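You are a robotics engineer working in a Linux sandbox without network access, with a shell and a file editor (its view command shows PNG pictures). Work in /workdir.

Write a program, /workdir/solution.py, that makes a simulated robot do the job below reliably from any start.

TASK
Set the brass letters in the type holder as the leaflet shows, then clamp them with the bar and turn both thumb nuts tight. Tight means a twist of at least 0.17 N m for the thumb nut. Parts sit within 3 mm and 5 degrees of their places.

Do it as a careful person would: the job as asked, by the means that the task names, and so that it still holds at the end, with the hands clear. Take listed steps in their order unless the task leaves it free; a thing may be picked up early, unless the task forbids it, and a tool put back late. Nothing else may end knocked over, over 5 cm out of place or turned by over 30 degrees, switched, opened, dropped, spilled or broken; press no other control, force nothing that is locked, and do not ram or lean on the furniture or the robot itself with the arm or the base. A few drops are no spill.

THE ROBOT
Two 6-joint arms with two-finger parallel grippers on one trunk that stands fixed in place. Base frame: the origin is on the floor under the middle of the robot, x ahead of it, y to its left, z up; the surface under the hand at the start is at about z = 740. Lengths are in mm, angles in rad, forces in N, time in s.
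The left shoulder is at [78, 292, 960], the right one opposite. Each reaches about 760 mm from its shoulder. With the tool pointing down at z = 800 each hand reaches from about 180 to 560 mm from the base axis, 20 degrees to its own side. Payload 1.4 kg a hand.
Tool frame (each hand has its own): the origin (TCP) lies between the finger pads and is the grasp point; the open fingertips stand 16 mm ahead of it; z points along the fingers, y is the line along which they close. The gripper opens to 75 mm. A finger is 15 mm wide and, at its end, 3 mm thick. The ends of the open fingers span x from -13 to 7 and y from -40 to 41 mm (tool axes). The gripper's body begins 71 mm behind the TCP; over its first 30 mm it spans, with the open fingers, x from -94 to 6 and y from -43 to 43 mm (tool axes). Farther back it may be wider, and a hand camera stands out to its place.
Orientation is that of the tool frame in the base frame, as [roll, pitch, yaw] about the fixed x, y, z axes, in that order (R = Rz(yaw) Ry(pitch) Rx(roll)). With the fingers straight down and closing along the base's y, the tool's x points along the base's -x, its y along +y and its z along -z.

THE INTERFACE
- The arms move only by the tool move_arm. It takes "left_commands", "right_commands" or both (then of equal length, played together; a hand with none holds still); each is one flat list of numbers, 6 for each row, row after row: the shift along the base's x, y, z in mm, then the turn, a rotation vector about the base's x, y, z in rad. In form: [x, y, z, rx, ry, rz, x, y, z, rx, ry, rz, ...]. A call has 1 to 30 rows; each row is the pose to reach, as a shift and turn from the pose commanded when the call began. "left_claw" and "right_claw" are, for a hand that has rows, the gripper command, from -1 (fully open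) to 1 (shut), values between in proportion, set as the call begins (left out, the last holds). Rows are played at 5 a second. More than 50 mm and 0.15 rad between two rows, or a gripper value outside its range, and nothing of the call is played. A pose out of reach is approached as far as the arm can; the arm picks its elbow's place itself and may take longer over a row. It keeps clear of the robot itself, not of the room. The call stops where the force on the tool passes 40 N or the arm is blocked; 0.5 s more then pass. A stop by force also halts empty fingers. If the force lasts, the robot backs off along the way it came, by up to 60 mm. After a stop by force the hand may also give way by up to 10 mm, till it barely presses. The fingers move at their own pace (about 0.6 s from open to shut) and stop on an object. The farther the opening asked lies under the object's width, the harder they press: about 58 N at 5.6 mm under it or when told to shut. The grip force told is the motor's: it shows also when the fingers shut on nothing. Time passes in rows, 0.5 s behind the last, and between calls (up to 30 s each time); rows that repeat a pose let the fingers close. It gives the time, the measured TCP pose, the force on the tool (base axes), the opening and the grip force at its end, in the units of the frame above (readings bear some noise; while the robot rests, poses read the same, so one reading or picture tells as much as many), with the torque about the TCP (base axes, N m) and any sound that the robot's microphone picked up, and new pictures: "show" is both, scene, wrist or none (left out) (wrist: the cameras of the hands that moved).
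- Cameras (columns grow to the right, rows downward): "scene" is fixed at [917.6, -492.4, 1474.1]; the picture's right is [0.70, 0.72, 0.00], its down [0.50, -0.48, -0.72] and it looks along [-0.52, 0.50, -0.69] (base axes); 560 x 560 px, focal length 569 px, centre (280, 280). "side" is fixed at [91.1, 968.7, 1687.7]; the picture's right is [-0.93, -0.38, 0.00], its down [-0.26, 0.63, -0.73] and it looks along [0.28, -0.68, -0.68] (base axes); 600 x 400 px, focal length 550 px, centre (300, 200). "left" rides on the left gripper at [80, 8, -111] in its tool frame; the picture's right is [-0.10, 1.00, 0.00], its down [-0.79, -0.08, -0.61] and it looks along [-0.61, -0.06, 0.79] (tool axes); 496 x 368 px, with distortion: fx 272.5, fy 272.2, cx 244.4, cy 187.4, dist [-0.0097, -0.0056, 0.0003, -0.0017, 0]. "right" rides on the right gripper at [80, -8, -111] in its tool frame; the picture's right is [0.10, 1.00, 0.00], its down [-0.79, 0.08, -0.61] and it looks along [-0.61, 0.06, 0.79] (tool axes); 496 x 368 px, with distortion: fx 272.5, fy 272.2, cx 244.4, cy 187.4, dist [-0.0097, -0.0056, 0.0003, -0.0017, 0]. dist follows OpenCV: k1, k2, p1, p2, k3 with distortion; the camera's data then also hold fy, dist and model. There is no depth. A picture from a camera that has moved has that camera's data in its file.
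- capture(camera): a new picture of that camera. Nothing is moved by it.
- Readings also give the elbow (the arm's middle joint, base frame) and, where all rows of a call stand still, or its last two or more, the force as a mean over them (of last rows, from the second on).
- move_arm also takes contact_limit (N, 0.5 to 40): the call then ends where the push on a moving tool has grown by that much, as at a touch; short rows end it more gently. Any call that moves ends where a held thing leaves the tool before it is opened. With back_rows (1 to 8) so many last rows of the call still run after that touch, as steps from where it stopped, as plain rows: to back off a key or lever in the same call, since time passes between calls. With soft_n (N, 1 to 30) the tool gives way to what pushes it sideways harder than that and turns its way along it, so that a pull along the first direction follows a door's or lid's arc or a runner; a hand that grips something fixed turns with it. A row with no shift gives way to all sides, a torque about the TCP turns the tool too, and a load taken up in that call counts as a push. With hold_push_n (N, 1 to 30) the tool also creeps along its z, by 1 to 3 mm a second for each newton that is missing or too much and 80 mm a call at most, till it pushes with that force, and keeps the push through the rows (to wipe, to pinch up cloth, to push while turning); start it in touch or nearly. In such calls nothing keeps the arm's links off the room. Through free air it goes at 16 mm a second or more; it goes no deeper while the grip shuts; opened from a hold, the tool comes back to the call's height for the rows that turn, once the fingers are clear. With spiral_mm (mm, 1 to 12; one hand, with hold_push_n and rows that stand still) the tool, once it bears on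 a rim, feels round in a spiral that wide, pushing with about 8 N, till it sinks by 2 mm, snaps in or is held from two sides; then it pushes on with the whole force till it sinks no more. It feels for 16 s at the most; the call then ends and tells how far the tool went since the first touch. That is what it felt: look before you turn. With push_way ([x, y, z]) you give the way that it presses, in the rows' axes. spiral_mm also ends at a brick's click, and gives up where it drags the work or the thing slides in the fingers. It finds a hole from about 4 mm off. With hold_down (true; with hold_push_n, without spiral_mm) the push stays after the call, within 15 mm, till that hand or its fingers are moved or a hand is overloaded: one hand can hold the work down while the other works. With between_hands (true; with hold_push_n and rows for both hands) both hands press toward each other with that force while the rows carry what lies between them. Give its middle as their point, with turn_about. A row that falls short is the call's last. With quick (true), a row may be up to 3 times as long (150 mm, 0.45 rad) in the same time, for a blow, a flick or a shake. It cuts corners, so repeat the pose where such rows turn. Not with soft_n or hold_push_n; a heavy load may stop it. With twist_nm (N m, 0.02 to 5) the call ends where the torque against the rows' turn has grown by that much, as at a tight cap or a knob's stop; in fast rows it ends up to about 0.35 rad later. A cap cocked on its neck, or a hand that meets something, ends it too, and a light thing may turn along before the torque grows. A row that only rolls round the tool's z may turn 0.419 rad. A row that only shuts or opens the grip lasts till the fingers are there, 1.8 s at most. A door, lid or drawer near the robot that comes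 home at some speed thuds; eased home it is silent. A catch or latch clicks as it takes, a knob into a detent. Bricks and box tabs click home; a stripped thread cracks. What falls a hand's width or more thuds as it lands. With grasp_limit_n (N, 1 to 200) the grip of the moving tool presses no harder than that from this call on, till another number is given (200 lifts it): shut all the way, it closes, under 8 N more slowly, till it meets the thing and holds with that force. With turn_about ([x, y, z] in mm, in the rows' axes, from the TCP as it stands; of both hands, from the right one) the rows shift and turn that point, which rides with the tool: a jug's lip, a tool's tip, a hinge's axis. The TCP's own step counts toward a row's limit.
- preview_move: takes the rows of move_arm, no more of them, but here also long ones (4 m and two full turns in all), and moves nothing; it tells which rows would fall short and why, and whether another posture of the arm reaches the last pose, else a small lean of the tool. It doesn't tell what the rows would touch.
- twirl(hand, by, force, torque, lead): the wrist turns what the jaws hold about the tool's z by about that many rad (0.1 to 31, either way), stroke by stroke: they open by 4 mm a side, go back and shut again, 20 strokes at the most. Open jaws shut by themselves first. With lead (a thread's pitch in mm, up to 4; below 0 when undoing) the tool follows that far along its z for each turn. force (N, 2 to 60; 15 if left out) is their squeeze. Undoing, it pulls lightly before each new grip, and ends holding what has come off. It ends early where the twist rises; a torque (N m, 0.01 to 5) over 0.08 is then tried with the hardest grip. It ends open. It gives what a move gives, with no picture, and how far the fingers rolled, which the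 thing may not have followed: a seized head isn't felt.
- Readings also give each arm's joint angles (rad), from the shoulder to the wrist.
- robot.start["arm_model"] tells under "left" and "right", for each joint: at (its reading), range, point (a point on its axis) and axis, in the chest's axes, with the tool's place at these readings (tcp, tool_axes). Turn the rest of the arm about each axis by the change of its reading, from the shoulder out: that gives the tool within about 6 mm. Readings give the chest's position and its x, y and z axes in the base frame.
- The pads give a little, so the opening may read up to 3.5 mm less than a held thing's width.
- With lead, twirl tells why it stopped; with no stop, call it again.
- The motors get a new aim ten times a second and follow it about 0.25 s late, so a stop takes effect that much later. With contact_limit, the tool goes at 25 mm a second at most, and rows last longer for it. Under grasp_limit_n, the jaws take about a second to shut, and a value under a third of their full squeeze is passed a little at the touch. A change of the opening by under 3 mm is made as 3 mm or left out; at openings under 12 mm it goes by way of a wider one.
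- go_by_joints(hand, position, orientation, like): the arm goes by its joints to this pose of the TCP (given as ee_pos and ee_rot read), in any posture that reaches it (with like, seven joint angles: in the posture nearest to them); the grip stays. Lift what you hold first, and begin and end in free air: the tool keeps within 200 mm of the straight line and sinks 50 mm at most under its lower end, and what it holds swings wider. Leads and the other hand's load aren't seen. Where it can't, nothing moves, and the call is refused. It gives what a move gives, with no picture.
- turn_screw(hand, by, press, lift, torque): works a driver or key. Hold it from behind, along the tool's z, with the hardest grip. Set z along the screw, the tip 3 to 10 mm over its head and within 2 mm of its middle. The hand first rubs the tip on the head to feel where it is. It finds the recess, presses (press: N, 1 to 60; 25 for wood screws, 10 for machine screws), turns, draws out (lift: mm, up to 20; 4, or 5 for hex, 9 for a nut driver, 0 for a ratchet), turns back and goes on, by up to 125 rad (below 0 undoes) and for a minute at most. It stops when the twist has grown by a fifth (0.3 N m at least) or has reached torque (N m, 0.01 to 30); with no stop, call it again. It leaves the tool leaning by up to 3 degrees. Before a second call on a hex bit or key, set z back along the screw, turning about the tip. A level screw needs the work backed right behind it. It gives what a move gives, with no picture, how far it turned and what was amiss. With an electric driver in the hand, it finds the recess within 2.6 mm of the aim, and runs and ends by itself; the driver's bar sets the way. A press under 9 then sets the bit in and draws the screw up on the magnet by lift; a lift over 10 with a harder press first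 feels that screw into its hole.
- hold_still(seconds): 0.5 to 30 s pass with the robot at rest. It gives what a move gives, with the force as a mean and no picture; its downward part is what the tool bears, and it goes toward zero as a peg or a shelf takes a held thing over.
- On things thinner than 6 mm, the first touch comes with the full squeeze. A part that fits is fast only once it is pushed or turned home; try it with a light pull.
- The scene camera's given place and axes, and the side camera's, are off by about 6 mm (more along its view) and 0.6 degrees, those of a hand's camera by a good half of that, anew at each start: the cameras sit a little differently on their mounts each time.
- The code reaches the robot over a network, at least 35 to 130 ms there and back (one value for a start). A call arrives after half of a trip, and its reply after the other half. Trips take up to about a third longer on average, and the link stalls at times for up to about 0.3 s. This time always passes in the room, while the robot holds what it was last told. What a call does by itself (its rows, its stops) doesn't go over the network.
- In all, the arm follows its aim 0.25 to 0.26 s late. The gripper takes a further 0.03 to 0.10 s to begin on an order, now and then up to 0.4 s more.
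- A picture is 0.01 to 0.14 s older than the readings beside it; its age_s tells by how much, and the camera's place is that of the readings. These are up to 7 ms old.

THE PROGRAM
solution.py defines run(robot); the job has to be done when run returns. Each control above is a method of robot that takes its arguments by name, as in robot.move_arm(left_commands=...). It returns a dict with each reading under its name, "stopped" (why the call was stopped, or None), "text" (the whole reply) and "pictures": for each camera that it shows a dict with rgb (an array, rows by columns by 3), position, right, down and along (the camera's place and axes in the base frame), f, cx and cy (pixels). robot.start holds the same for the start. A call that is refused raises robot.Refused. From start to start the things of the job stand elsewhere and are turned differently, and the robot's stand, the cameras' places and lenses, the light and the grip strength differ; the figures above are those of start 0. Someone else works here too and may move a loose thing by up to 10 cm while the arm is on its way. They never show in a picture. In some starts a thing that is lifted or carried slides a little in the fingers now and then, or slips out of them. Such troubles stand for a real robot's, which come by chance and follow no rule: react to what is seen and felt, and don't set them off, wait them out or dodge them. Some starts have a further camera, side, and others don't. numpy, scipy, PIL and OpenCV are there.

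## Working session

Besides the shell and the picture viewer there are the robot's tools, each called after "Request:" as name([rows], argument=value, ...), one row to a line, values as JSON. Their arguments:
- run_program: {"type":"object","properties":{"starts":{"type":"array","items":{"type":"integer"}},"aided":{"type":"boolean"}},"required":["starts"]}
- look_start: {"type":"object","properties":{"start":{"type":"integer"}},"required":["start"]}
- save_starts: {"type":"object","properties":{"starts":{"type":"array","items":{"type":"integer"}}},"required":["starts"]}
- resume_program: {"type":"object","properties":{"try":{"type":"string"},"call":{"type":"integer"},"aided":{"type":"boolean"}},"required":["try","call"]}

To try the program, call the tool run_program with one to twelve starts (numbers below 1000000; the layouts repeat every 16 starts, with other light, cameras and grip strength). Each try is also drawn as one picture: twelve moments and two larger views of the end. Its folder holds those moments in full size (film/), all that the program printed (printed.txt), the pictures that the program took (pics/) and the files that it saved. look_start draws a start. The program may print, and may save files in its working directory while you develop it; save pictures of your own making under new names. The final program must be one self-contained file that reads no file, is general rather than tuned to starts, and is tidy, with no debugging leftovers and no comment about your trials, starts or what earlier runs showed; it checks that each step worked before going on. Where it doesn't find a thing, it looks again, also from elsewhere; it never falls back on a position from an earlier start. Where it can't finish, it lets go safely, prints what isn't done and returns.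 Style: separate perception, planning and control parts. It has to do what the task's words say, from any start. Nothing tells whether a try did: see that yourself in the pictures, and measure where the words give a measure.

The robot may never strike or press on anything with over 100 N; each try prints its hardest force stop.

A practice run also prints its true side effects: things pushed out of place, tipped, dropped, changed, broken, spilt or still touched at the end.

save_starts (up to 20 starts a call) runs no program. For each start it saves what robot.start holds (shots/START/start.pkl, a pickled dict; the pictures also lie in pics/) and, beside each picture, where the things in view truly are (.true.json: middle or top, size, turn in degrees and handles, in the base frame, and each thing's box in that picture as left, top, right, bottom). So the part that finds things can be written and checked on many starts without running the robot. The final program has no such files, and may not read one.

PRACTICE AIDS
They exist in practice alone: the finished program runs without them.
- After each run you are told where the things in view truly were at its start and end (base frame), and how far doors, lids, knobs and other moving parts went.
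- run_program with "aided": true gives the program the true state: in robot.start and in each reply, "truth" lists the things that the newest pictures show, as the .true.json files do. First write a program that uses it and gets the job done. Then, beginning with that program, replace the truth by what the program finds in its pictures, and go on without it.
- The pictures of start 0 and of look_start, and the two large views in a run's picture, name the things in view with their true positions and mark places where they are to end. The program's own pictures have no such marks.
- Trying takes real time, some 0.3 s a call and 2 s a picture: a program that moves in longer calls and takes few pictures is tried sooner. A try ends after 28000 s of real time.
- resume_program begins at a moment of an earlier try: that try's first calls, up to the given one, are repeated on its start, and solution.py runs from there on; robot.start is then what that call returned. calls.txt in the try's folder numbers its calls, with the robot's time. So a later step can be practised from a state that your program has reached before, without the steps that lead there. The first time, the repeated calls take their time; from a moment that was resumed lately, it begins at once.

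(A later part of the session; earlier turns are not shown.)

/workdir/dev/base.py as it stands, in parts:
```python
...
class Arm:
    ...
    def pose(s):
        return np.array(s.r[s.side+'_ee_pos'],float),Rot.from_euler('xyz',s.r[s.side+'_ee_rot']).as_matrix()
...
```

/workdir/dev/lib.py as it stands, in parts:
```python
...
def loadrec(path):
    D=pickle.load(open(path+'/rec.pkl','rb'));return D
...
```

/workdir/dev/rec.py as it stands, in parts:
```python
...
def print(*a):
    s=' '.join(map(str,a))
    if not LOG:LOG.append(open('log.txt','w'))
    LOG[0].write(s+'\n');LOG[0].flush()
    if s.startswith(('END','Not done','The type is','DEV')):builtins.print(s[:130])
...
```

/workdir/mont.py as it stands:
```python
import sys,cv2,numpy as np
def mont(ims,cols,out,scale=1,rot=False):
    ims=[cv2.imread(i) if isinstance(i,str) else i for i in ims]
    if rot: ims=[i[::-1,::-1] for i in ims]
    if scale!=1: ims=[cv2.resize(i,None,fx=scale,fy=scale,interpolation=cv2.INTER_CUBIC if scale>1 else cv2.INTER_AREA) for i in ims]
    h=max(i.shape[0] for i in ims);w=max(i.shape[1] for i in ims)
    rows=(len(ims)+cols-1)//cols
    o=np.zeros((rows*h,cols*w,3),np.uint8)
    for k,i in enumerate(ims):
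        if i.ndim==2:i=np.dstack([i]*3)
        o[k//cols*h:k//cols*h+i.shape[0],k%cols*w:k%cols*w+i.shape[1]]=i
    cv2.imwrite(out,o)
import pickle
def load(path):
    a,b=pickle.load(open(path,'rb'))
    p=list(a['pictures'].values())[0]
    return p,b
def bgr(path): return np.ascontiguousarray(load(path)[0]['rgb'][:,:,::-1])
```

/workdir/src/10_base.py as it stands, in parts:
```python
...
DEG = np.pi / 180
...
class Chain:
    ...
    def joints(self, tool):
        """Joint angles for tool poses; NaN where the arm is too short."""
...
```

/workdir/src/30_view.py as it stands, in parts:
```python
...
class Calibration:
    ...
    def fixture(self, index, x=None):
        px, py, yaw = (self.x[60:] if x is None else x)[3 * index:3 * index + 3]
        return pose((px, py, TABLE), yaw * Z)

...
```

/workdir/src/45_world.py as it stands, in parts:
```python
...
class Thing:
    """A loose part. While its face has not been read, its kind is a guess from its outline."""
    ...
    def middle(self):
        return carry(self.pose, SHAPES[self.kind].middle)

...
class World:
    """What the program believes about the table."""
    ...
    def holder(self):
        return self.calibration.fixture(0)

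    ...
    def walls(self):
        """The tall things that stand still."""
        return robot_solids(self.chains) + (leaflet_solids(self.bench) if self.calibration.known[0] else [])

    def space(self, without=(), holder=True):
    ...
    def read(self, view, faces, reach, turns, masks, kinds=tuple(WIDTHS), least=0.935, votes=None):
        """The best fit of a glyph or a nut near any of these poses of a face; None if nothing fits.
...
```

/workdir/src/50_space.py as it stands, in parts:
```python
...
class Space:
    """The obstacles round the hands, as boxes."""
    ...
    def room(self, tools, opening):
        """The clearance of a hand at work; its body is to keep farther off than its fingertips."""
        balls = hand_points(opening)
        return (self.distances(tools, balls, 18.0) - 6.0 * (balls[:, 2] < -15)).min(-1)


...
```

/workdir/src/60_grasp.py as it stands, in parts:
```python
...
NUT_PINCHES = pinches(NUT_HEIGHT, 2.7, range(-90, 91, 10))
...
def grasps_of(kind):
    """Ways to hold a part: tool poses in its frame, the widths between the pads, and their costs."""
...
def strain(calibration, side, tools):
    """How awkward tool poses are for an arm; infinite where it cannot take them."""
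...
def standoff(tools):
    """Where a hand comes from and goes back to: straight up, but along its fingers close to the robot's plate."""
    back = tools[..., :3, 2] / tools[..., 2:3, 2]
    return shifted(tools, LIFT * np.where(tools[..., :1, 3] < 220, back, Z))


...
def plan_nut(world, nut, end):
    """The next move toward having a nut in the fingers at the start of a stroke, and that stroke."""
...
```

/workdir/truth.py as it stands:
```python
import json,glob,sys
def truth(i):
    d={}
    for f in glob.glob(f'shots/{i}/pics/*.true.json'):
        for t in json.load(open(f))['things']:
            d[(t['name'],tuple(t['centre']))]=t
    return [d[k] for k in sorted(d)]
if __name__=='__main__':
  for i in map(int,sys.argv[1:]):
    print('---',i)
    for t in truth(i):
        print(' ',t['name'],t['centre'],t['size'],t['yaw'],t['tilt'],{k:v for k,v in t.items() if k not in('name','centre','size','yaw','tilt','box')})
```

```bash
cd /workdir && cat src/50_space.py src/70_hand.py
```

```text
# ======================================================================================
# Planning: free space
# ======================================================================================

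CRUISE = TABLE + 62  # above this height nothing loose stands on the table


def box(place, low, high):
    """A box given by its extent in a frame: pose of its middle and half sizes."""
    low, high = np.array(low, float), np.array(high, float)
    return place @ pose((low + high) / 2), (high - low) / 2


def corners(solid):
    return carry(solid[0], grid([-1, 1], [-1, 1], [-1, 1]) * solid[1])


def depth_in(points, solid):
    """Signed distance of points from a box."""
    over = abs((points - solid[0][:3, 3]) @ solid[0][:3, :3]) - solid[1]
    return norm(np.maximum(over, 0)) + np.minimum(over.max(-1), 0)


def hand_points(opening):
    """Balls (x, y, z, radius; tool frame) that stand for the fingers, the gripper and the camera."""
    balls = []
    for z in (15, 12, 9, 6, 3, 0, -5, -10, -22, -36, -50, -62):
        far, thick = np.interp(z, *FLARE) + 1, np.interp(z, (-62, -36, -10, 15), (30, 15, 8, 2))
        xs = np.linspace(6, far, int((6 - far) / 14) + 2)
        for y in {opening / 2 + 1, opening / 2 + thick - 1}:
            balls.append(grid(xs, [-y, y], [z], [1 if z > -20 else 3]))
    balls.append(grid(np.linspace(-86, -2, 5), np.linspace(-36, 36, 4), [-80], [10]))
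    balls.append(grid([-44], [0], [-115, -145, -175], [33]))
    balls.append(grid(np.linspace(0, 66, 5), [0], [-126], [9]))
    balls.append([[87, 0, -120, 22]])
    return np.vstack(balls)


class Space:
    """The obstacles round the hands, as boxes."""

    def __init__(self, solids):
        self.solids = list(solids)

    def distances(self, tools, balls, up_to=30.0):
        """For each tool pose, the distance of each of these balls from the nearest obstacle."""
        tools = np.asarray(tools)
        points = carry(tools.reshape(-1, 4, 4), balls[:, :3]).reshape(-1, 3)
        radius = np.tile(balls[:, 3], len(points) // len(balls))
        least = np.minimum(points[:, 2] - TABLE - radius, up_to)
        low = np.flatnonzero(points[:, 2] - radius < CRUISE + up_to)
        for solid in self.solids:
            span = corners(solid)
            near = low if span[:, 2].max() < CRUISE else np.arange(len(points))
            for axis in range(3):
                apart = abs(points[near, axis] - solid[0][axis, 3]) - radius[near]
                near = near[apart < np.ptp(span[:, axis]) / 2 + up_to]
            least[near] = np.minimum(least[near], depth_in(points[near], solid) - radius[near])
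        return least.reshape(*tools.shape[:-2], len(balls))

    def clearance(self, tools, balls):
        return self.distances(tools, balls).min(-1)

    def room(self, tools, opening):
        """The clearance of a hand at work; its body is to keep farther off than its fingertips."""
        balls = hand_points(opening)
        return (self.distances(tools, balls, 18.0) - 6.0 * (balls[:, 2] < -15)).min(-1)


def robot_solids(chains):
    """The plate that carries the arms, and the arms' feet."""
    solids = [box(np.eye(4), (-150, -440, 794), (157, 440, 859))]
    for chain in chains.values():
        for turn in (0, 45 * DEG):
            solids.append(box(pose(chain.base, turn * Z), (-48, -48, -100), (48, 48, 120)))
    return solids


def leaflet_solids(holder):
    """The leaflet stands behind the holder and leans away from it."""
    return [box(holder @ pose((146, 0, 0), 30 * DEG * Y), (0, -255, -20), (200, 180, 320))]


# ======================================================================================
# Control: one arm with soft, sticking joints
# ======================================================================================


class Interrupted(Exception):
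    """A step did not go as meant; the job looks at things anew."""


class Hand:
    """Moves one arm along joint paths, making up for its friction, and takes its pictures."""

    STIFFNESS = np.array([80.0, 80, 80, 10, 10, 10])  # N m / rad
    SAG = np.array([0, -0.17, -0.18, 0, 0, 0]) * DEG
    SWAY = np.array([1, 1, -1, 1, 1, 1])

    def __init__(self, robot, side, chain, calibration):
        self.robot, self.side, self.chain, self.calibration = robot, side, chain, calibration
        self.read(robot.start)
        self.aim = chain.tool(self.q)  # the pose last commanded, as far as it is known
        self.aim_known = False
        self.stickiness = np.ones(6)
        self.lash = np.zeros(6)
        self.bias = np.eye(4)  # from the calibrated pose to the one last seen; good nearby only
        self.held, self.hold, self.width = None, np.eye(4), 0.0  # a part, its pose in the tool, its width
        self.taken = np.eye(4)  # its pose in the tool when it was taken, or when it had last slid

    def read(self, reply):
        get = lambda name: np.array(reply[f"{self.side}_{name}"], float)
        self.q = self.chain.joints(pose(get("ee_pos"), Rotation.from_euler("xyz", get("ee_rot")).as_rotvec()))
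        self.opening = float(get("opening"))
        self.reply = reply

    @property
    def tool(self):
        return self.bias @ self.calibration.tool(self.side, self.q, self.lash)

    def joints(self, tool):
        return self.calibration.joints(self.side, inv(self.bias) @ tool)

    def can_take(self, tools):
        return bool((self.chain.slack(self.joints(tools)) > 0.025).all())

    def balls(self, opening=None):
        """The hand and what it holds."""
        balls = hand_points(max(self.opening, opening or 0))
        if self.held is None:
            return balls
        points = carry(self.hold, SHAPES[self.held.kind].points[::5])
        return np.vstack([balls, np.c_[points, np.zeros(len(points))]])

    def friction(self, q):
        """How far each joint trails its command before it moves."""
        usual = np.broadcast_to([0.42, 0.25, 0.85, 0.78, 0.9, 0.7], np.shape(q)).copy()
        usual[..., 1] += 0.112 * abs(self.chain.mechanics(q)[2][..., 1])
        return usual * DEG * self.stickiness

    def lean(self, q, force=(0, 0, 0), torque=(0, 0, 0)):
        """How far the command must lie from q to bear the load and exert this force and torque."""
        load = WEIGHTS.get(self.held.kind, 0.9) if self.held else 0.0
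        wrench = np.r_[(np.asarray(force, float) + load * Z) / 1000, torque]
        return self.SAG + wrench @ self.chain.mechanics(q)[1] / self.STIFFNESS

    def _rows(self, tools):
        rows, last = gap(tools, self.aim), 0 * Z
        for row in rows:  # a turn goes on beyond half a circle without a jump
            last = row[3:] = min(row[3:], row[3:] - 2 * np.pi * unit(row[3:]), key=lambda turn: norm(turn - last))
        return [float(value) for value in rows.ravel()]

    def reaches(self, path):
        """Whether the robot would follow this joint path without meeting itself."""
        some = np.linspace(0, len(path) - 1, min(len(path), 30)).round().astype(int)
        try:
            reply = self.robot.preview_move(**{f"{self.side}_commands": self._rows(self.chain.tool(path[some]))})
        except self.robot.Refused:
            return False
        return "every row is in reach" in reply["text"]

    def play(self, commands, opening=None, **options):
        """Command these joint angles, one a row."""
        commands = np.clip(commands, self.chain.limits[:, 0] + 0.003, self.chain.limits[:, 1] - 0.003)
        tools, last = [], self.aim
        for tool in self.chain.tool(commands):
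            step = gap(tool, last)
            count = int(max(norm(step[:3]) / 48, norm(step[3:]) / 0.145)) + 1
            tools += [nudge(last, step * (k + 1) / count) for k in range(count)]
            last = tool
        if opening is not None:
            options[f"{self.side}_claw"] = float(np.clip(1 - 2 * opening / OPEN, -1, 1))
        for part in np.array_split(np.array(tools), (len(tools) + 29) // 30):
            self.read(self.robot.move_arm(**{f"{self.side}_commands": self._rows(part)}, **options))
            self.aim = part[-1]
            trouble = self.reply["stopped"] or next((text for text in ("out of reach", "short") if text in self.reply["text"]), None)
            if trouble:
                self.forget_aim()
                raise Interrupted(f"the {self.side} arm stopped: {trouble}")

    def glide(self, path, opening=None, force=(0, 0, 0), free=True):
        """Follow a joint path, a point a row, leading each joint by its friction."""
        path = np.asarray(path)
        steps = np.diff(np.vstack([self.q, path]), axis=0)
        ahead = steps + np.vstack([steps[1:], 0 * steps[:1]])
        way = np.clip(ahead / (0.12 * DEG), -1, 1)
        commands = path + self.lean(path[-1], force)
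        led = commands + 0.85 * way * self.friction(path)
        self.play([*led, led[-1], led[-1], commands[-1]], opening)
        self.lash = np.where(abs(way[-1]) == 1, way[-1], self.lash)
        if free and self.aim_known and len(path) > 2:
            steady = (abs(way[-3:].sum(0)) == 3) & (abs(steps[-3:].sum(0)) > 1.5 * DEG)
            behind = (path[-1] - self.q) * way[-1] / self.friction(self.q)
            self.stickiness = np.clip(self.stickiness + 0.15 * steady * np.clip(behind, -0.5, 0.5), 0.65, 1.5)

    def shaken(self, q, rows, high=1.55, low=0.7, joints=1.0):
        """Commands that rock the joints about q, ever less, so that friction lets them find it."""
        swing = np.linspace(high, low, rows) * (-1.0) ** (np.arange(rows) // 2)
        return [*(q + swing[:, None] * self.SWAY * joints * self.friction(q)), q]

    def settle(self, q, rows, high=1.55):
        """Come to rest at q, from nearby. Where the arm ends up tells where it is commanded to."""
        self.play(self.shaken(q + self.lean(q), rows, high))
        self.lash = np.zeros(6)
        error = gap(self.chain.tool(self.q), self.chain.tool(q))
        self.aim = nudge(self.aim, error * (np.interp(norm(error[:3]), (2, 4), (0.25, 0.6)) if self.aim_known else 1.0))

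    def forget_aim(self):
        self.aim, self.aim_known = self.chain.tool(self.q + self.SAG), False

    def find_aim(self):
        """Learn, in free air, which pose the arm is commanded to."""
        for last in (False, False, False, True):
            if not self.aim_known:
                q = np.clip(self.q, self.chain.limits[:, 0] + 0.07, self.chain.limits[:, 1] - 0.07)
                self.settle(q, 20)
                self.aim_known = last or abs(self.q - q).max() < 0.6 * DEG

    def line(self, goals, step=12.0):
        """Joint path of straight moves through true tool poses."""
        start, tools = self.tool, []
        for goal in np.reshape(goals, (-1, 4, 4)):
            whole = gap(goal, start)
            count = int(max(norm(whole[:3]) / step, norm(whole[3:]) * 250 / step)) + 1
            tools.append(nudge(start, np.outer(np.arange(1, count + 1) / count, whole)))
            start = goal
        if not self.can_take(np.concatenate(tools)):
            raise Interrupted(f"the {self.side} arm does not reach that far")
        return self.joints(np.concatenate(tools))

    def go(self, goals, step=12.0, force=(0, 0, 0), free=True):
        self.glide(self.line(goals, step), force=force, free=free)

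    def way_up(self, shift):
        """Joint path up by a shift; where the arm is too short for that, it swings back from the shoulder."""
        path = [self.q]
        for q in self.joints(shifted(self.tool, np.outer(np.arange(1, 5) / 4, shift))):
            path.append(q if self.chain.slack(q) > 0.025 else path[-1] - shift[2] / 1800 * np.eye(6)[1])
        return np.array(path[1:])

    def retreat(self):
        """Draw back from the work, and forward as well if the robot's own body is in the way."""
        back = gap(standoff(self.tool), self.tool)[:3]
        ways = [self.way_up(shift) for shift in (back, LIFT * (Z + 0.4 * X), LIFT * (Z + X))]
        self.glide(next(filter(self.reaches, ways), ways[0]))

    def is_caught(self, load=0 * Z):
        """Pull upward lightly. Tells whether the hand stays where it is."""
        low = self.tool
        self.glide(self.way_up(9 * Z), force=load, free=False)
        return gap(self.tool, low)[2] < 3

    def arrive(self, goal, within):
        """Go to a pose in free air and come to rest close to it."""
        self.go(goal)
        for rows in (8, 14):
            error = gap(goal, self.tool)
            if norm(error[:3]) + 20 * norm(error[3:]) > within:
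                self.settle(self.joints(goal), rows)

    def close_in(self, goal):
        """Make up what still lacks to a pose, rocking only gently, for the fingers are round a part."""
        for _ in range(3):
            if norm(gap(goal, self.tool)[:3]) > 2.5:
                self.settle(self.line(goal)[-1], 6, 1.3)

    def press(self, goal, force, rows=8, high=1.3):
        """Bear on what is in the way at a pose, with a force, shaking off the joints' friction."""
        q = self.line(goal)[-1]
        self.play(self.shaken(q + self.lean(q, force), rows, high))

    def twist(self):
        """The torque with which what the hand holds resists a clockwise turn."""
        return self.reply[f"{self.side}_ft_torque"][2]

    def relax(self):
        """Stop bearing on anything."""
        self.play([self.q + self.lean(self.q)] * 2)

    def grip(self, opening, force=200.0, rows=2):
        """Open or shut the fingers while the arm holds still."""
        self.read(self.robot.move_arm(**{f"{self.side}_commands": [0.0] * 6 * rows, "grasp_limit_n": force,
                                         f"{self.side}_claw": float(np.clip(1 - 2 * opening / OPEN, -1, 1))}))

    def picture(self):
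        return self.robot.capture(camera=self.side)["pictures"][self.side]
```

```bash
cd /workdir && sed -n 84,104p dev/rec.py; cat > d8.py <<'E'
exec(open('dev/lib.py').read())
D=loadrec('runs/050_start86');print(sorted(D['states'])[-70:-40])
def load(call):
    s=D['states'][call]
    s=pickle.loads(s) if isinstance(s,bytes) else s
    return s
s=load(1184);print(s.keys())
E
python d8.py
```

```text
def pack(w):
    T=list(w.world.things);tp=lambda t:{k:v for k,v in t.__dict__.items() if k!='views'}
    return pickle.dumps(dict(cal={k:v for k,v in w.calibration.__dict__.items() if k!='chains'},things=[tp(t) for t in T],
      job={k:v for k,v in w.__dict__.items() if k not in('robot','world','calibration','hands','rows','nuts')},nuts=[T.index(n) if n in T else None for n in w.nuts],rows=[[T.index(b) for b in r if b in T] for r in w.rows],
      hands={s:{k:v for k,v in h.__dict__.items() if k not in('robot','chain','calibration','reply','held')} for s,h in w.hands.items()}))
def restore(robot,path,call):
    D=pickle.load(open('/workdir/runs/'+path+'/rec.pkl','rb'));S=pickle.loads(D['states'][call])
    p=Proxy(robot,call);p.start=D['start'];w=Job(p);w.calibration.__dict__.update(S['cal']);w.calibration.home=S['cal'].get('home',w.world.holder)
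    w.world.things=[Thing(**t) for t in S['things']];w.__dict__.update({k:v for k,v in S['job'].items() if k!='places'});w.surveyed=True;w.rows=[[w.world.things[i] for i in r] for r in S['rows']]
    w.nuts=[None if i is None else w.world.things[i] for i in S.get('nuts',[None,None])]
    for s,h in w.hands.items():h.__dict__.update(S['hands'][s])
    return w
_adv=Job.advance
def _advance(self):
    STATES[self.robot.n]=pack(self);TAG[0]='work';VERBOSE[0]=self.surveyed
    if len(STATES)==2:print('survey done t%.0f'%clock(),self.calibration.x[60:]);print(things())
    return _adv(self)
Job.advance=_advance
def dump(w):
    cal={k:v for k,v in w.calibration.__dict__.items() if k!='chains'};STATES[w.robot.n]=pack(w)
    pickle.dump(dict(start=dict(w.robot.start),rec=REC,cal=cal,states=STATES),open('rec.pkl','wb'))
[749, 752, 773, 776, 780, 783, 805, 821, 824, 848, 870, 901, 904, 939, 981, 995, 1035, 1107, 1179, 1199, 1225, 1236, 1248, 1259, 1269, 1279, 1289, 1299, 1309, 1319]Traceback (most recent call last):
  File "/workdir/d8.py", line 7, in <module>
    s=load(1184);print(s.keys())
  File "/workdir/d8.py", line 4, in load
    s=D['states'][call]
      ~~~~~~~~~~~^^^^^^
KeyError: 1184
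```

```bash
cd /workdir && cat src/45_world.py | sed -n 1,140p; grep -n "def pinpoint" -A28 src/45_world.py
```

```text
# ======================================================================================
# Perception: keeping track of the parts
# ======================================================================================

SLIDE = 2.5  # a held part that seems this far from where it was taken has slid in the fingers


@dataclass(eq=False)
class Thing:
    """A loose part. While its face has not been read, its kind is a guess from its outline."""

    kind: str
    pose: np.ndarray
    read: bool = False
    sure: bool = False  # its face was read in a close and clear view
    grain: float = 9.0  # mm a pixel in the view that gave its pose
    seen: int = 0  # the number of the view that last showed it
    looks: int = 0
    handled: bool = False  # it has been between the fingers, so it is no trick of the light
    done: bool = False
    views: list = field(default_factory=list)
    barred: list = field(default_factory=list)  # hands and grasps that failed on it where it is
    votes: dict = field(default_factory=dict)  # for each letter, what the views so far say for it

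    @property
    def middle(self):
        return carry(self.pose, SHAPES[self.kind].middle)

    @property
    def upright(self):
        return self.pose[2, 2] > 0.99

    @property
    def leans(self):
        return (RESTS[:, 2, :3] @ self.pose[2, :3]).max() < 0.99

    @property
    def lead(self):
        """How much more speaks for its letter than for any other."""
        return min([self.votes.get(self.kind, 0) - vote for kind, vote in self.votes.items() if kind != self.kind], default=0)

    def distrust(self):
        self.sure, self.votes = False, {}

    def query(self):
        """Have it told anew what this is and how it lies. The bar is looked over before each move anyway."""
        self.read, self.looks = self.kind == "bar", 0
        self.distrust()

    def solids(self):
        return [box(self.pose, low, high) for low, high in SHAPES[self.kind].boxes]


class World:
    """What the program believes about the table."""

    def __init__(self, start):
        self.chains = {side: Chain(start, side) for side in SIDES}
        mounts = {}
        for side in SIDES:
            turn = Rotation.from_euler("xyz", start[f"{side}_ee_rot"]).as_rotvec()
            mounts[side] = inv(pose(start[f"{side}_ee_pos"], turn)) @ camera_pose(start["pictures"][side])
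        self.calibration = Calibration(self.chains, mounts)
        self.things = []
        self.views = 0
        self.lost = None  # where to look first for a part that went missing
        self.missed = []  # the last places where parts did, and where they may yet be
        self.doubt = False  # a part that was set may have been upset since

    @property
    def holder(self):
        return self.calibration.fixture(0)

    @property
    def bench(self):
        """The frame in which the table and the leaflet are known."""
        return self.holder if self.calibration.home is None else self.calibration.home

    def pieces(self):
        return [piece for thing in self.things for piece in pieces_of(thing.kind, thing.pose)]

    def walls(self):
        """The tall things that stand still."""
        return robot_solids(self.chains) + (leaflet_solids(self.bench) if self.calibration.known[0] else [])

    def space(self, without=(), holder=True):
        solids = self.walls()
        if self.calibration.known[0] and holder:
            solids.append(box(self.holder, (-HOLDER_HALF[0], -HOLDER_HALF[1], 0), (*HOLDER_HALF, SPINE)))
            solids += [box(self.holder, (-3, y - 3, 0), (3, y + 3, STUD_TOP)) for y in (-STUD_Y, STUD_Y)]
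        for index in (1, 2):
            if self.calibration.known[index]:
                solids.append(box(self.calibration.fixture(index), (*np.negative(TRAY_HALF), 0), (*TRAY_HALF, FELT - TABLE)))
        if self.calibration.known[2]:
            solids += [box(self.calibration.fixture(2), (x - 6, -100, 0), (x + 6, -50, 16)) for x in (-60, 60)]
        return Space(solids + [solid for thing in self.things if thing not in without for solid in thing.solids()])

    def grounds(self, point):
        """The heights of the level tops that a part with its middle over this point may rest on."""
        local = abs(carry(inv(self.holder), point))[:2]
        if (local < HOLDER_HALF).all():
            return [TABLE + FLOOR, TABLE + RAIL] if local[1] < ROWS[0][2] else [TABLE + RAIL]
        for index in (1, 2):
            local = abs(carry(inv(self.calibration.fixture(index)), point))[:2]
            if self.calibration.known[index] and (local < TRAY_HALF).all():
                return [FELT]
        return [TABLE]

    def may_lean(self, point):
        """Whether there is anything round a point for a nut to lean on."""
        ring = point + carry(spin(Z, np.arange(12) * np.pi / 6), 17 * X)
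        ring[:, 2] = min(self.grounds(spot)[0] for spot in ring) + 4
        own = [thing for thing in self.things if norm((thing.middle - point)[:2]) < 14]
        return self.space(own).clearance(np.eye(4), np.c_[ring, np.zeros(12)]) < 3

    def on_table(self, points):
        local = carry(inv(self.bench), points)
        behind = (local[..., 0] > 146) & (abs(local[..., 1] + 38) < 215)
        return (local[..., 0] > -235) & (local[..., 0] < 260) & (abs(local[..., 1]) < 560) & ~behind

    def in_sight(self, view, point):
        """Whether a point lies over the table, with no wall between it and the camera."""
        for place, half in self.walls():
            eye, end = carry(inv(place), np.array([view.eye, point]))
            enter, leave = passage(eye[None], end - eye, -half, half)
            if max(enter[0], 0) < min(leave[0], 1):
                return False
        return bool(self.on_table(point))

    def masks(self, view, point, thing=None):
        """The pixels that other things hide in front of a point, and those that they take up at all."""
        others = [other for other in self.things if other is not thing and other.kind != "lump"
                  and (other.kind == "bar" or unit(other.middle - view.eye) @ unit(point - view.eye) > 0.9)]
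        nearer = [other for other in others if other.kind != "bar"
                  and norm((other.middle - view.eye)[:2]) < norm((point - view.eye)[:2])]
        paint = lambda things, grow: view.paint([p for t in things for p in pieces_of(t.kind, t.pose)], grow)
        return view.hidden | paint(nearer, 0), view.hidden | paint(others, 2)

    def lower(self, view, kind, place, height):
        """Move a part along the line of sight till its lowest corner is at this height."""
407:    def pinpoint(self, view, thing):
408-        """A thing's pose as it stands to the camera of this view, trusting the picture more than the heights."""
409-        if thing.kind == "bar":
410-            fit = fit_bar([view], [view.hidden], thing.pose, [2, 0, 0, 0, 0, 0.007], 4, 6)
411-            return fit.pose if fit.outline > 0.6 else thing.pose
412-        masks = self.masks(view, thing.middle, thing)
413-        fit = fit_part(view, thing.kind, thing.pose, np.diag([4, 4, 1.5, 0.01, 0.01, 0.08]), masks, (3, 2, 2),
414-                       thing.read and thing.kind != "nut")
415-        return fit.pose if fit.face > 0.8 or fit.outline > 0.5 else thing.pose
416-
417-    def surplus(self, thing):
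418-        """Whether more parts have been taken for this one's kind than the kit has."""
419-        return sum(other.read and other.kind == thing.kind for other in self.things) > KIT.count(thing.kind)
420-
421-    def on_holder(self, thing):
422-        """Whether a part reaches over the holder, or stands hard by its slots."""
423-        points = abs(carry(inv(self.holder) @ thing.pose, SHAPES[thing.kind].points))
424-        return bool((points[:, :2] < np.add(HOLDER_HALF, (4, 0))).all(1).any())
425-
426-    def stud_under(self, thing):
427-        """The end at whose stud a part seems to sit; None if it is at neither."""
428-        near = norm(carry(inv(self.holder), thing.middle) - STUDS - THREAD_TOP * Z) < 25
429-        return int(np.argmax(near)) if near.any() else None
430-
431-    def stands(self, view, kind, place):
432-        """Whether a view shows this letter, rather than any other, within the tolerance of this pose."""
433-        if face_sight(view, place)[0] < 0.6:
434-            return False
435-        guesses = read_face(view, place, 6, tuple(WIDTHS), [0, np.pi], view.hidden)
```

```bash
cd /workdir && cat > d8.py <<'E'
exec(open('dev/lib.py').read())
D=loadrec('runs/050_start86')
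def load(call):
    S=pickle.loads(D['states'][call]);w=World(D['start']);w.calibration.__dict__.update(S['cal']);w.things=[Thing(**t) for t in S['things']];return w
def name(t):return '%s%s(%d,%d,%d%s)'%(t.kind,'=' if t.done else '' if t.read else '?',*t.middle.round(),'' if t.upright else ' t%.0f'%(np.arccos(np.clip(t.pose[2,2],-1,1))/DEG))
if __name__=='__main__':
  print(np.c_[np.arange(-90,91,10),NUT_PINCHES[1],NUT_PINCHES[0][:,:3,3]])
  for call,end in ((995,0),(1179,1),(1269,1)):
    w=load(call);print(call,w.holder[:3,3],w.calibration.fixture(2)[:3,3],[name(t) for t in w.things if not t.done])
    for nut in [t for t in w.things if t.kind=='nut' and not t.done]:
        g,wd,ef=grasps_of('nut');tools=nut.pose@g
        st=np.maximum(strain(w.calibration,'right',tools),strain(w.calibration,'right',standoff(tools)));room=w.space([nut]).room(tools,32)
        high=Space(w.walls()).room(standoff(tools),32)
        tilt=np.arccos(-tools[:,2,2])/DEG;q=w.calibration.joints('right',tools)
        print(name(nut))
        for k in np.flatnonzero(np.isfinite(st)&(tilt<75))[:40]:print('   yaw',k//19*15,'pitch',k%19*10-90,'strain %.2f room %.1f high %.1f'%(st[k],room[k],high[k]),q[k])
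        m,s=plan_nut(w,nut,end)
        if m:print(' ->',m.side,m.last,m.cost,np.arccos(-m.grasp[2,2])/DEG)
E
python d8.py
```

```text
[[-90.     1.06   3.79   0.    18.7 ]
 [-80.     0.58   3.55   0.    18.65]
 [-70.     0.24   3.67   0.    18.14]
 [-60.     0.12   3.31   0.    17.19]
 [-50.     0.12   2.42   0.    18.06]
 [-40.     0.15   1.77   0.    19.05]
 [-30.     0.2    2.51   0.    19.69]
 [-20.     0.19   2.02   0.    19.85]
 [-10.     0.16   0.71   0.    19.51]
 [  0.     0.12  -0.89   0.    18.7 ]
 [ 10.     0.19  -2.19   0.    19.51]
 [ 20.     0.28  -3.61   0.    19.85]
 [ 30.     0.39  -4.75   0.    19.69]
 [ 40.     0.49  -5.75   0.    19.05]
 [ 50.     0.49  -6.93   0.    17.94]
 [ 60.     0.39  -7.54   0.    16.4 ]
 [ 70.     0.26  -7.55   0.    14.47]
 [ 80.     0.17  -7.87   0.    12.21]
 [ 90.     0.11  -8.     0.     9.7 ]]
995 [531.99  -7.88 740.  ] [ 499.29 -297.16  740.  ] ['F(530,211,763)', 'P(400,276,763)', 'nut(641,-231,753)', 'nut(642,-279,753)']
nut(641,-231,753)
   yaw 0 pitch 30 strain 0.05 room 2.7 high 12.0 [0.14 1.1  1.02 0.47 0.08 0.12]
   yaw 0 pitch 40 strain 0.01 room 2.7 high 12.0 [0.15 0.97 1.37 0.08 0.1  0.12]
   yaw 0 pitch 50 strain 0.00 room 0.4 high 12.0 [ 0.16  0.91  1.61 -0.28  0.12  0.11]
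   yaw 0 pitch 60 strain 0.00 room -26.9 high 12.0 [ 0.16  0.92  1.78 -0.63  0.14  0.09]
   yaw 0 pitch 70 strain 0.00 room -46.2 high -0.2 [ 0.17  0.98  1.88 -0.97  0.16  0.07]
   yaw 15 pitch 30 strain 0.05 room 2.7 high 12.0 [ 0.12  1.11  1.02  0.47 -0.07 -0.13]
   yaw 15 pitch 40 strain 0.01 room 2.7 high 12.0 [ 0.11  0.97  1.36  0.09 -0.1  -0.12]
   yaw 15 pitch 50 strain 0.00 room 0.4 high 12.0 [ 0.1   0.92  1.6  -0.27 -0.12 -0.1 ]
   yaw 15 pitch 60 strain 0.00 room -26.9 high 12.0 [ 0.09  0.92  1.77 -0.62 -0.15 -0.08]
   yaw 15 pitch 70 strain 0.00 room -46.2 high -0.2 [ 0.08  0.98  1.87 -0.97 -0.17 -0.05]
   yaw 30 pitch 30 strain 0.07 room 2.7 high 12.0 [ 0.09  1.14  0.95  0.55 -0.21 -0.38]
   yaw 30 pitch 40 strain 0.01 room 2.7 high 12.0 [ 0.07  1.    1.29  0.17 -0.28 -0.36]
   yaw 30 pitch 50 strain 0.00 room 0.4 high 12.0 [ 0.04  0.95  1.53 -0.17 -0.36 -0.32]
   yaw 30 pitch 60 strain 0.00 room -26.9 high 12.0 [ 0.02  0.95  1.7  -0.52 -0.43 -0.26]
   yaw 30 pitch 70 strain 0.00 room -46.2 high -0.2 [-0.    1.    1.8  -0.86 -0.49 -0.19]
   yaw 45 pitch 30 strain 0.18 room 2.7 high 12.0 [ 0.07  1.21  0.8   0.7  -0.33 -0.64]
   yaw 45 pitch 40 strain 0.02 room 2.7 high 12.0 [ 0.04  1.07  1.14  0.36 -0.45 -0.62]
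   yaw 45 pitch 50 strain 0.01 room 0.4 high 12.0 [-0.    1.01  1.37  0.04 -0.57 -0.57]
   yaw 45 pitch 60 strain 0.00 room -26.9 high 12.0 [-0.04  1.    1.54 -0.29 -0.69 -0.49]
   yaw 45 pitch 70 strain 0.00 room -46.2 high -0.2 [-0.07  1.05  1.64 -0.64 -0.78 -0.37]
   yaw 60 pitch 40 strain 0.11 room 2.7 high 12.0 [ 0.01  1.19  0.87  0.65 -0.58 -0.91]
   yaw 60 pitch 50 strain 0.03 room -7.6 high 12.0 [-0.03  1.13  1.1   0.39 -0.74 -0.88]
   yaw 60 pitch 60 strain 0.01 room -28.9 high 12.0 [-0.07  1.1   1.26  0.12 -0.89 -0.81]
   yaw 60 pitch 70 strain 0.01 room -46.2 high -0.2 [-0.11  1.13  1.38 -0.22 -1.03 -0.66]
   yaw 75 pitch 60 strain 0.41 room -26.9 high 12.0 [-0.09  1.4   0.6   0.86 -1.02 -1.25]
   yaw 75 pitch 70 strain 0.17 room -46.2 high -0.2 [-0.13  1.39  0.72  0.69 -1.2  -1.21]
   yaw 120 pitch -70 strain 0.35 room -47.2 high -1.2 [ 0.44  1.6   0.59  0.66  1.22 -1.84]
   yaw 120 pitch -60 strain 0.37 room -31.6 high 12.0 [ 0.42  1.55  0.57  0.8   1.05 -1.78]
   yaw 120 pitch -50 strain 0.38 room -18.5 high 12.0 [ 0.4   1.5   0.57  0.9   0.88 -1.76]
   yaw 120 pitch -40 strain 0.56 room -8.9 high 12.0 [ 0.37  1.47  0.51  1.    0.7  -1.77]
   yaw 300 pitch 60 strain 0.19 room -35.9 high 12.0 [0.35 1.33 0.73 0.75 1.03 1.23]
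   yaw 300 pitch 70 strain 0.11 room -46.2 high -0.2 [0.39 1.33 0.84 0.56 1.21 1.17]
   yaw 315 pitch 40 strain 0.09 room -1.8 high 12.0 [0.24 1.18 0.91 0.62 0.59 0.91]
   yaw 315 pitch 50 strain 0.02 room -28.6 high 12.0 [0.29 1.11 1.13 0.35 0.75 0.87]
   yaw 315 pitch 60 strain 0.01 room -35.9 high 12.0 [0.33 1.09 1.29 0.08 0.9  0.8 ]
   yaw 315 pitch 70 strain 0.01 room -46.2 high -0.2 [ 0.36  1.11  1.41 -0.26  1.04  0.66]
   yaw 330 pitch 30 strain 0.15 room 2.7 high 12.0 [0.18 1.2  0.82 0.68 0.34 0.64]
   yaw 330 pitch 40 strain 0.02 room 2.7 high 12.0 [0.22 1.06 1.16 0.33 0.46 0.62]
   yaw 330 pitch 50 strain 0.01 room -5.6 high 12.0 [0.26 1.   1.39 0.02 0.57 0.57]
   yaw 330 pitch 60 strain 0.00 room -18.9 high 12.0 [ 0.29  0.99  1.56 -0.31  0.69  0.49]
 -> right True 2.013623645261652 29.99999999999999
nut(642,-279,753)
   yaw 0 pitch 30 strain 0.04 room 2.7 high 12.0 [0.05 1.09 1.06 0.45 0.03 0.04]
   yaw 0 pitch 40 strain 0.01 room 2.7 high 12.0 [0.05 0.96 1.39 0.06 0.04 0.04]
   yaw 0 pitch 50 strain 0.00 room 0.4 high 12.0 [ 0.05  0.91  1.63 -0.3   0.04  0.04]
   yaw 0 pitch 60 strain 0.00 room -26.9 high 12.0 [ 0.06  0.91  1.8  -0.65  0.05  0.04]
   yaw 0 pitch 70 strain 0.00 room -46.2 high -0.2 [ 0.06  0.98  1.9  -0.99  0.06  0.03]
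   yaw 15 pitch 30 strain 0.04 room 2.7 high 12.0 [ 0.03  1.1   1.03  0.47 -0.11 -0.2 ]
   yaw 15 pitch 40 strain 0.01 room 2.7 high 12.0 [ 0.01  0.97  1.37  0.09 -0.16 -0.19]
   yaw 15 pitch 50 strain 0.00 room 0.4 high 12.0 [-0.    0.91  1.61 -0.26 -0.2  -0.17]
   yaw 15 pitch 60 strain 0.00 room -26.9 high 12.0 [-0.02  0.92  1.77 -0.61 -0.24 -0.14]
   yaw 15 pitch 70 strain 0.00 room -46.2 high -0.2 [-0.03  0.98  1.87 -0.95 -0.27 -0.09]
   yaw 30 pitch 30 strain 0.07 room 2.7 high 12.0 [ 0.    1.14  0.95  0.57 -0.25 -0.46]
   yaw 30 pitch 40 strain 0.01 room 2.7 high 12.0 [-0.03  1.01  1.28  0.21 -0.34 -0.44]
   yaw 30 pitch 50 strain 0.00 room 0.4 high 12.0 [-0.06  0.95  1.51 -0.13 -0.43 -0.39]
   yaw 30 pitch 60 strain 0.00 room -26.9 high 12.0 [-0.08  0.95  1.67 -0.47 -0.52 -0.33]
   yaw 30 pitch 70 strain 0.00 room -46.2 high -0.2 [-0.11  1.01  1.77 -0.82 -0.59 -0.24]
   yaw 45 pitch 30 strain 0.22 room 2.7 high 12.0 [-0.02  1.22  0.77  0.75 -0.36 -0.73]
   yaw 45 pitch 40 strain 0.03 room 2.7 high 12.0 [-0.06  1.09  1.1   0.42 -0.5  -0.71]
   yaw 45 pitch 50 strain 0.01 room 0.4 high 12.0 [-0.1   1.03  1.32  0.12 -0.63 -0.66]
   yaw 45 pitch 60 strain 0.00 room -26.9 high 12.0 [-0.13  1.02  1.48 -0.19 -0.76 -0.58]
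   yaw 45 pitch 70 strain 0.00 room -46.2 high -0.2 [-0.17  1.06  1.59 -0.54 -0.87 -0.44]
   yaw 60 pitch 40 strain 0.19 room 2.7 high 12.0 [-0.08  1.24  0.78  0.76 -0.61 -1.02]
   yaw 60 pitch 50 strain 0.05 room -2.2 high 12.0 [-0.12  1.17  0.99  0.53 -0.78 -0.99]
   yaw 60 pitch 60 strain 0.02 room -22.1 high 12.0 [-0.17  1.15  1.14  0.29 -0.94 -0.93]
   yaw 60 pitch 70 strain 0.02 room -46.2 high -0.2 [-0.2   1.16  1.26 -0.01 -1.1  -0.8 ]
   yaw 120 pitch -60 strain 0.19 room -31.6 high 12.0 [ 0.34  1.38  0.96  0.46  1.03 -1.94]
   yaw 120 pitch -50 strain 0.15 room -13.6 high 12.0 [ 0.32  1.34  0.92  0.62  0.86 -1.89]
   yaw 120 pitch -40 strain 0.17 room -5.6 high 12.0 [ 0.29  1.31  0.85  0.76  0.69 -1.88]
   yaw 120 pitch -30 strain 0.26 room 2.2 high 12.0 [ 0.25  1.31  0.74  0.9   0.52 -1.88]
   yaw 240 pitch -30 strain 0.29 room 2.7 high 12.0 [-0.16  1.25  0.89  0.79 -0.48  1.99]
   yaw 300 pitch 40 strain 0.53 room 2.7 high 12.0 [0.17 1.31 0.63 0.89 0.66 1.12]
   yaw 300 pitch 50 strain 0.11 room -8.5 high 12.0 [0.22 1.23 0.86 0.68 0.83 1.12]
   yaw 300 pitch 60 strain 0.04 room -26.0 high 12.0 [0.26 1.21 1.   0.48 1.   1.08]
   yaw 300 pitch 70 strain 0.04 room -46.2 high -0.2 [0.3  1.21 1.12 0.22 1.17 0.98]
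   yaw 315 pitch 30 strain 0.36 room 2.7 high 12.0 [0.11 1.26 0.7  0.81 0.41 0.83]
   yaw 315 pitch 40 strain 0.04 room 2.7 high 12.0 [0.16 1.12 1.04 0.5  0.55 0.81]
   yaw 315 pitch 50 strain 0.01 room 2.7 high 12.0 [0.2  1.05 1.25 0.22 0.7  0.77]
   yaw 315 pitch 60 strain 0.01 room -18.9 high 12.0 [ 0.24  1.04  1.41 -0.08  0.84  0.69]
   yaw 315 pitch 70 strain 0.01 room -46.2 high -0.2 [ 0.27  1.07  1.53 -0.42  0.96  0.55]
   yaw 330 pitch 30 strain 0.09 room 2.7 high 12.0 [0.1  1.15 0.91 0.61 0.3  0.55]
   yaw 330 pitch 40 strain 0.01 room 2.7 high 12.0 [0.13 1.03 1.24 0.26 0.41 0.53]
 -> right True 2.005673907500265 29.99999999999999
1179 [531.99  -7.88 740.  ] [ 499.32 -297.14  740.  ] ['F(530,211,763)', 'P(400,276,763)', 'nut(641,-231,753)']
nut(641,-231,753)
   yaw 0 pitch 30 strain 0.05 room 2.7 high 12.0 [0.14 1.1  1.03 0.47 0.08 0.12]
   yaw 0 pitch 40 strain 0.01 room 2.7 high 12.0 [0.15 0.97 1.37 0.08 0.1  0.12]
   yaw 0 pitch 50 strain 0.00 room 0.4 high 12.0 [ 0.16  0.91  1.61 -0.28  0.12  0.11]
   yaw 0 pitch 60 strain 0.00 room -26.9 high 12.0 [ 0.16  0.92  1.78 -0.63  0.14  0.09]
   yaw 0 pitch 70 strain 0.00 room -46.2 high -0.2 [ 0.17  0.98  1.88 -0.97  0.16  0.07]
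   yaw 15 pitch 30 strain 0.05 room 2.7 high 12.0 [ 0.12  1.1   1.02  0.47 -0.07 -0.12]
   yaw 15 pitch 40 strain 0.01 room 2.7 high 12.0 [ 0.11  0.97  1.36  0.09 -0.1  -0.11]
   yaw 15 pitch 50 strain 0.00 room 0.4 high 12.0 [ 0.1   0.92  1.61 -0.27 -0.12 -0.1 ]
   yaw 15 pitch 60 strain 0.00 room -26.9 high 12.0 [ 0.09  0.92  1.77 -0.62 -0.15 -0.08]
   yaw 15 pitch 70 strain 0.00 room -46.2 high -0.2 [ 0.08  0.98  1.88 -0.97 -0.17 -0.05]
   yaw 30 pitch 30 strain 0.07 room 2.7 high 12.0 [ 0.09  1.14  0.95  0.54 -0.21 -0.38]
   yaw 30 pitch 40 strain 0.01 room 2.7 high 12.0 [ 0.07  1.    1.29  0.17 -0.28 -0.36]
   yaw 30 pitch 50 strain 0.00 room 0.4 high 12.0 [ 0.04  0.94  1.53 -0.17 -0.36 -0.32]
   yaw 30 pitch 60 strain 0.00 room -26.9 high 12.0 [ 0.02  0.95  1.7  -0.52 -0.43 -0.26]
   yaw 30 pitch 70 strain 0.00 room -46.2 high -0.2 [-0.    1.    1.8  -0.86 -0.49 -0.19]
   yaw 45 pitch 30 strain 0.17 room 2.7 high 12.0 [ 0.07  1.21  0.8   0.7  -0.33 -0.64]
   yaw 45 pitch 40 strain 0.02 room 2.7 high 12.0 [ 0.04  1.07  1.15  0.35 -0.45 -0.62]
   yaw 45 pitch 50 strain 0.01 room 0.4 high 12.0 [-0.    1.01  1.38  0.04 -0.57 -0.57]
   yaw 45 pitch 60 strain 0.00 room -26.9 high 12.0 [-0.04  1.    1.54 -0.29 -0.69 -0.49]
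   yaw 45 pitch 70 strain 0.00 room -46.2 high -0.2 [-0.07  1.05  1.64 -0.64 -0.78 -0.36]
   yaw 60 pitch 40 strain 0.11 room 2.7 high 12.0 [ 0.01  1.19  0.87  0.65 -0.58 -0.91]
   yaw 60 pitch 50 strain 0.03 room -7.6 high 12.0 [-0.03  1.12  1.1   0.39 -0.74 -0.88]
   yaw 60 pitch 60 strain 0.01 room -29.1 high 12.0 [-0.07  1.1   1.26  0.12 -0.89 -0.8 ]
   yaw 60 pitch 70 strain 0.01 room -46.2 high -0.2 [-0.11  1.13  1.38 -0.22 -1.03 -0.66]
   yaw 75 pitch 60 strain 0.39 room -26.9 high 12.0 [-0.09  1.39  0.61  0.85 -1.02 -1.25]
   yaw 75 pitch 70 strain 0.17 room -46.2 high -0.2 [-0.13  1.39  0.72  0.68 -1.19 -1.21]
   yaw 120 pitch -70 strain 0.35 room -47.2 high -1.2 [ 0.44  1.6   0.59  0.66  1.22 -1.84]
   yaw 120 pitch -60 strain 0.37 room -31.6 high 12.0 [ 0.43  1.55  0.57  0.8   1.05 -1.78]
   yaw 120 pitch -50 strain 0.39 room -18.6 high 12.0 [ 0.4   1.5   0.57  0.9   0.88 -1.76]
   yaw 120 pitch -40 strain 0.57 room -9.3 high 12.0 [ 0.37  1.47  0.51  1.    0.7  -1.77]
   yaw 300 pitch 60 strain 0.19 room -35.9 high 12.0 [0.35 1.33 0.73 0.75 1.03 1.23]
   yaw 300 pitch 70 strain 0.11 room -46.2 high -0.2 [0.39 1.33 0.84 0.56 1.21 1.17]
   yaw 315 pitch 40 strain 0.09 room -2.5 high 12.0 [0.25 1.17 0.91 0.62 0.59 0.91]
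   yaw 315 pitch 50 strain 0.02 room -29.2 high 12.0 [0.29 1.11 1.13 0.35 0.75 0.87]
   yaw 315 pitch 60 strain 0.01 room -35.9 high 12.0 [0.33 1.09 1.29 0.08 0.9  0.8 ]
   yaw 315 pitch 70 strain 0.01 room -46.2 high -0.2 [ 0.37  1.11  1.41 -0.26  1.04  0.66]
   yaw 330 pitch 30 strain 0.15 room 2.7 high 12.0 [0.18 1.2  0.82 0.68 0.34 0.64]
   yaw 330 pitch 40 strain 0.02 room 2.7 high 12.0 [0.22 1.06 1.16 0.33 0.46 0.62]
   yaw 330 pitch 50 strain 0.01 room -5.8 high 12.0 [0.26 1.   1.4  0.02 0.58 0.57]
   yaw 330 pitch 60 strain 0.00 room -18.9 high 12.0 [ 0.29  0.99  1.56 -0.31  0.69  0.49]
 -> right True 3.122788243426249 40.00000000000001
1269 [531.99  -7.88 740.  ] [ 499.43 -297.15  740.  ] ['F(530,211,763)', 'P(400,276,763)', 'nut(673,-225,745)']
nut(673,-225,745)
   yaw 0 pitch 40 strain 0.03 room -0.3 high 12.0 [0.15 1.12 1.11 0.2  0.1  0.12]
   yaw 0 pitch 50 strain 0.01 room -7.6 high 12.0 [ 0.16  1.03  1.39 -0.18  0.13  0.11]
   yaw 0 pitch 60 strain 0.00 room -29.1 high 12.0 [ 0.17  1.02  1.58 -0.54  0.15  0.09]
   yaw 0 pitch 70 strain 0.00 room -54.2 high -8.2 [ 0.17  1.07  1.69 -0.87  0.17  0.07]
   yaw 15 pitch 40 strain 0.03 room -3.8 high 12.0 [ 0.11  1.12  1.1   0.2  -0.09 -0.11]
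   yaw 15 pitch 50 strain 0.01 room -7.6 high 12.0 [ 0.1   1.04  1.39 -0.18 -0.12 -0.1 ]
   yaw 15 pitch 60 strain 0.00 room -29.1 high 12.0 [ 0.1   1.02  1.58 -0.54 -0.14 -0.07]
   yaw 15 pitch 70 strain 0.00 room -54.2 high -8.2 [ 0.09  1.07  1.69 -0.87 -0.16 -0.05]
   yaw 30 pitch 40 strain 0.04 room -6.6 high 12.0 [ 0.08  1.16  1.02  0.3  -0.28 -0.35]
   yaw 30 pitch 50 strain 0.01 room -7.6 high 12.0 [ 0.05  1.07  1.31 -0.08 -0.35 -0.31]
   yaw 30 pitch 60 strain 0.00 room -29.1 high 12.0 [ 0.03  1.05  1.5  -0.43 -0.42 -0.25]
   yaw 30 pitch 70 strain 0.00 room -54.2 high -8.2 [ 0.01  1.1   1.61 -0.77 -0.48 -0.18]
   yaw 45 pitch 40 strain 0.14 room -8.5 high 12.0 [ 0.05  1.25  0.81  0.51 -0.44 -0.61]
   yaw 45 pitch 50 strain 0.02 room -9.8 high 12.0 [ 0.01  1.15  1.12  0.14 -0.56 -0.56]
   yaw 45 pitch 60 strain 0.01 room -29.1 high 12.0 [-0.02  1.12  1.32 -0.2  -0.67 -0.48]
   yaw 45 pitch 70 strain 0.00 room -54.2 high -8.2 [-0.05  1.15  1.44 -0.55 -0.77 -0.35]
   yaw 60 pitch 50 strain 0.19 room -9.8 high 12.0 [-0.02  1.32  0.74  0.55 -0.73 -0.86]
   yaw 60 pitch 60 strain 0.04 room -29.1 high 12.0 [-0.06  1.25  0.98  0.23 -0.88 -0.78]
   yaw 60 pitch 70 strain 0.02 room -54.2 high -8.2 [-0.09  1.26  1.13 -0.12 -1.02 -0.64]
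   yaw 315 pitch 50 strain 0.15 room -16.6 high 12.0 [0.28 1.3  0.78 0.51 0.75 0.87]
   yaw 315 pitch 60 strain 0.04 room -29.1 high 12.0 [0.32 1.24 1.01 0.2  0.89 0.79]
   yaw 315 pitch 70 strain 0.02 room -54.2 high -8.2 [ 0.35  1.24  1.16 -0.15  1.03  0.65]
   yaw 330 pitch 40 strain 0.13 room -6.4 high 12.0 [0.22 1.24 0.83 0.49 0.46 0.62]
   yaw 330 pitch 50 strain 0.02 room -18.3 high 12.0 [0.25 1.14 1.14 0.13 0.57 0.57]
   yaw 330 pitch 60 strain 0.01 room -26.9 high 12.0 [ 0.28  1.11  1.34 -0.21  0.68  0.49]
   yaw 330 pitch 70 strain 0.00 room -54.2 high -8.2 [ 0.31  1.14  1.46 -0.56  0.78  0.37]
   yaw 345 pitch 40 strain 0.04 room -3.6 high 12.0 [0.19 1.15 1.02 0.29 0.29 0.36]
   yaw 345 pitch 50 strain 0.01 room -7.4 high 12.0 [ 0.21  1.06  1.32 -0.09  0.36  0.32]
   yaw 345 pitch 60 strain 0.00 room -26.9 high 12.0 [ 0.23  1.05  1.51 -0.44  0.43  0.27]
   yaw 345 pitch 70 strain 0.00 room -54.2 high -8.2 [ 0.25  1.09  1.62 -0.78  0.48  0.2 ]
```

```bash
cd /workdir && for r in 036 037 038 039 040 041 043 044 045 046 047 049 050; do n=$(cat runs/${r}_*/log.txt 2>/dev/null | grep -c "pick nut"); f=$(cat runs/${r}_*/log.txt 2>/dev/null| grep -c "hold of the nut"); echo "$r picks $n fails $f"; done; grep -l "hold of the nut" runs/*/log.txt; for f in runs/04[679]*/log.txt runs/050*/log.txt; do grep -A5 "pick nut" $f | grep -E "pick nut|held \[" | awk '{ if ($1=="pick") printf "\n%s %s ", $2,$6; else {match($0,/held \[[^]]*\]/); printf "%s", substr($0,RSTART,RLENGTH)} }'; done | grep "(6" | head -50
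```

```text
036 picks 0 fails 0
037 picks 23 fails 0
038 picks 2 fails 0
039 picks 0 fails 0
040 picks 4 fails 0
041 picks 0 fails 0
043 picks 0 fails 0
044 picks 0 fails 0
045 picks 0 fails 0
046 picks 28 fails 0
047 picks 24 fails 1
049 picks 25 fails 0
050 picks 32 fails 2
runs/034_start34/log.txt
runs/047_start69/log.txt
runs/050_start86/log.txt
nut(650,-249,752 cost held [ 0.8 -0.   0.4 -0.   0.2  0. ]
nut(630,-298,753) 3.2 held [ 0.4 -0.   0.1 -0.  -0.4  0. ]held [ 0.  -0.  -0.1 -0.  -0.4  0. ]
nut!(641,-282,753) 2.0 held [ 0.4 -0.   0.1 -0.  -0.1  0. ]held [ 0.1 -0.  -0.1  0.  -0.3 -0. ]
nut!(640,-233,753) 3.1 held [ 0.7  0.   0.3 -0.  -0.4  0. ]held [ 0.  -0.1 -0.1 -0.  -0.1  0. ]
nut(650,-248,752 cost held [ 0.8  0.   0.3 -0.   0.3  0. ]
nut(630,-299,753) 3.2 held [ 0.4  0.   0.  -0.  -0.4  0. ]held [ 0.1 -0.  -0.1 -0.  -0.3  0. ]
nut(642,-280,753) 2.0 held [ 0.3 -0.   0.  -0.  -0.1  0. ]held [ 0.1 -0.  -0.1 -0.  -0.2  0. ]
nut!(641,-231,753) 3.1 held [ 0.4 -0.   0.1 -0.  -0.3  0. ]held [-0.  -0.1 -0.1 -0.  -0.2  0. ]
nut(641,-280,753) 2.0 held [ 0.3 -0.  -0.  -0.  -0.2  0. ]held [-0.  -0.  -0.2  0.  -0.2 -0. ]
nut!(640,-232,753) 3.1 held [ 0.9  0.   0.4  0.  -0.3 -0. ]held [ 0.  -0.  -0.1 -0.  -0.2  0. ]
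nut(651,-247,751 cost held [ 0.9 -0.   0.1  0.   4.  -0. ]
nut!(629,-301,753) 3.2 held [ 0.6 -0.   0.7  0.  -5.2 -0. ]
nut!(642,-279,753) 2.0 held [-0.8 -0.  -0.5 -0.  -0.1  0. ]held [-0.2 -0.1 -0.1 -0.  -0.1  0. ]
nut!(641,-231,753) 3.1 
nut(648,-232,751 cost 
nut?(669,-229,749 cost 
```

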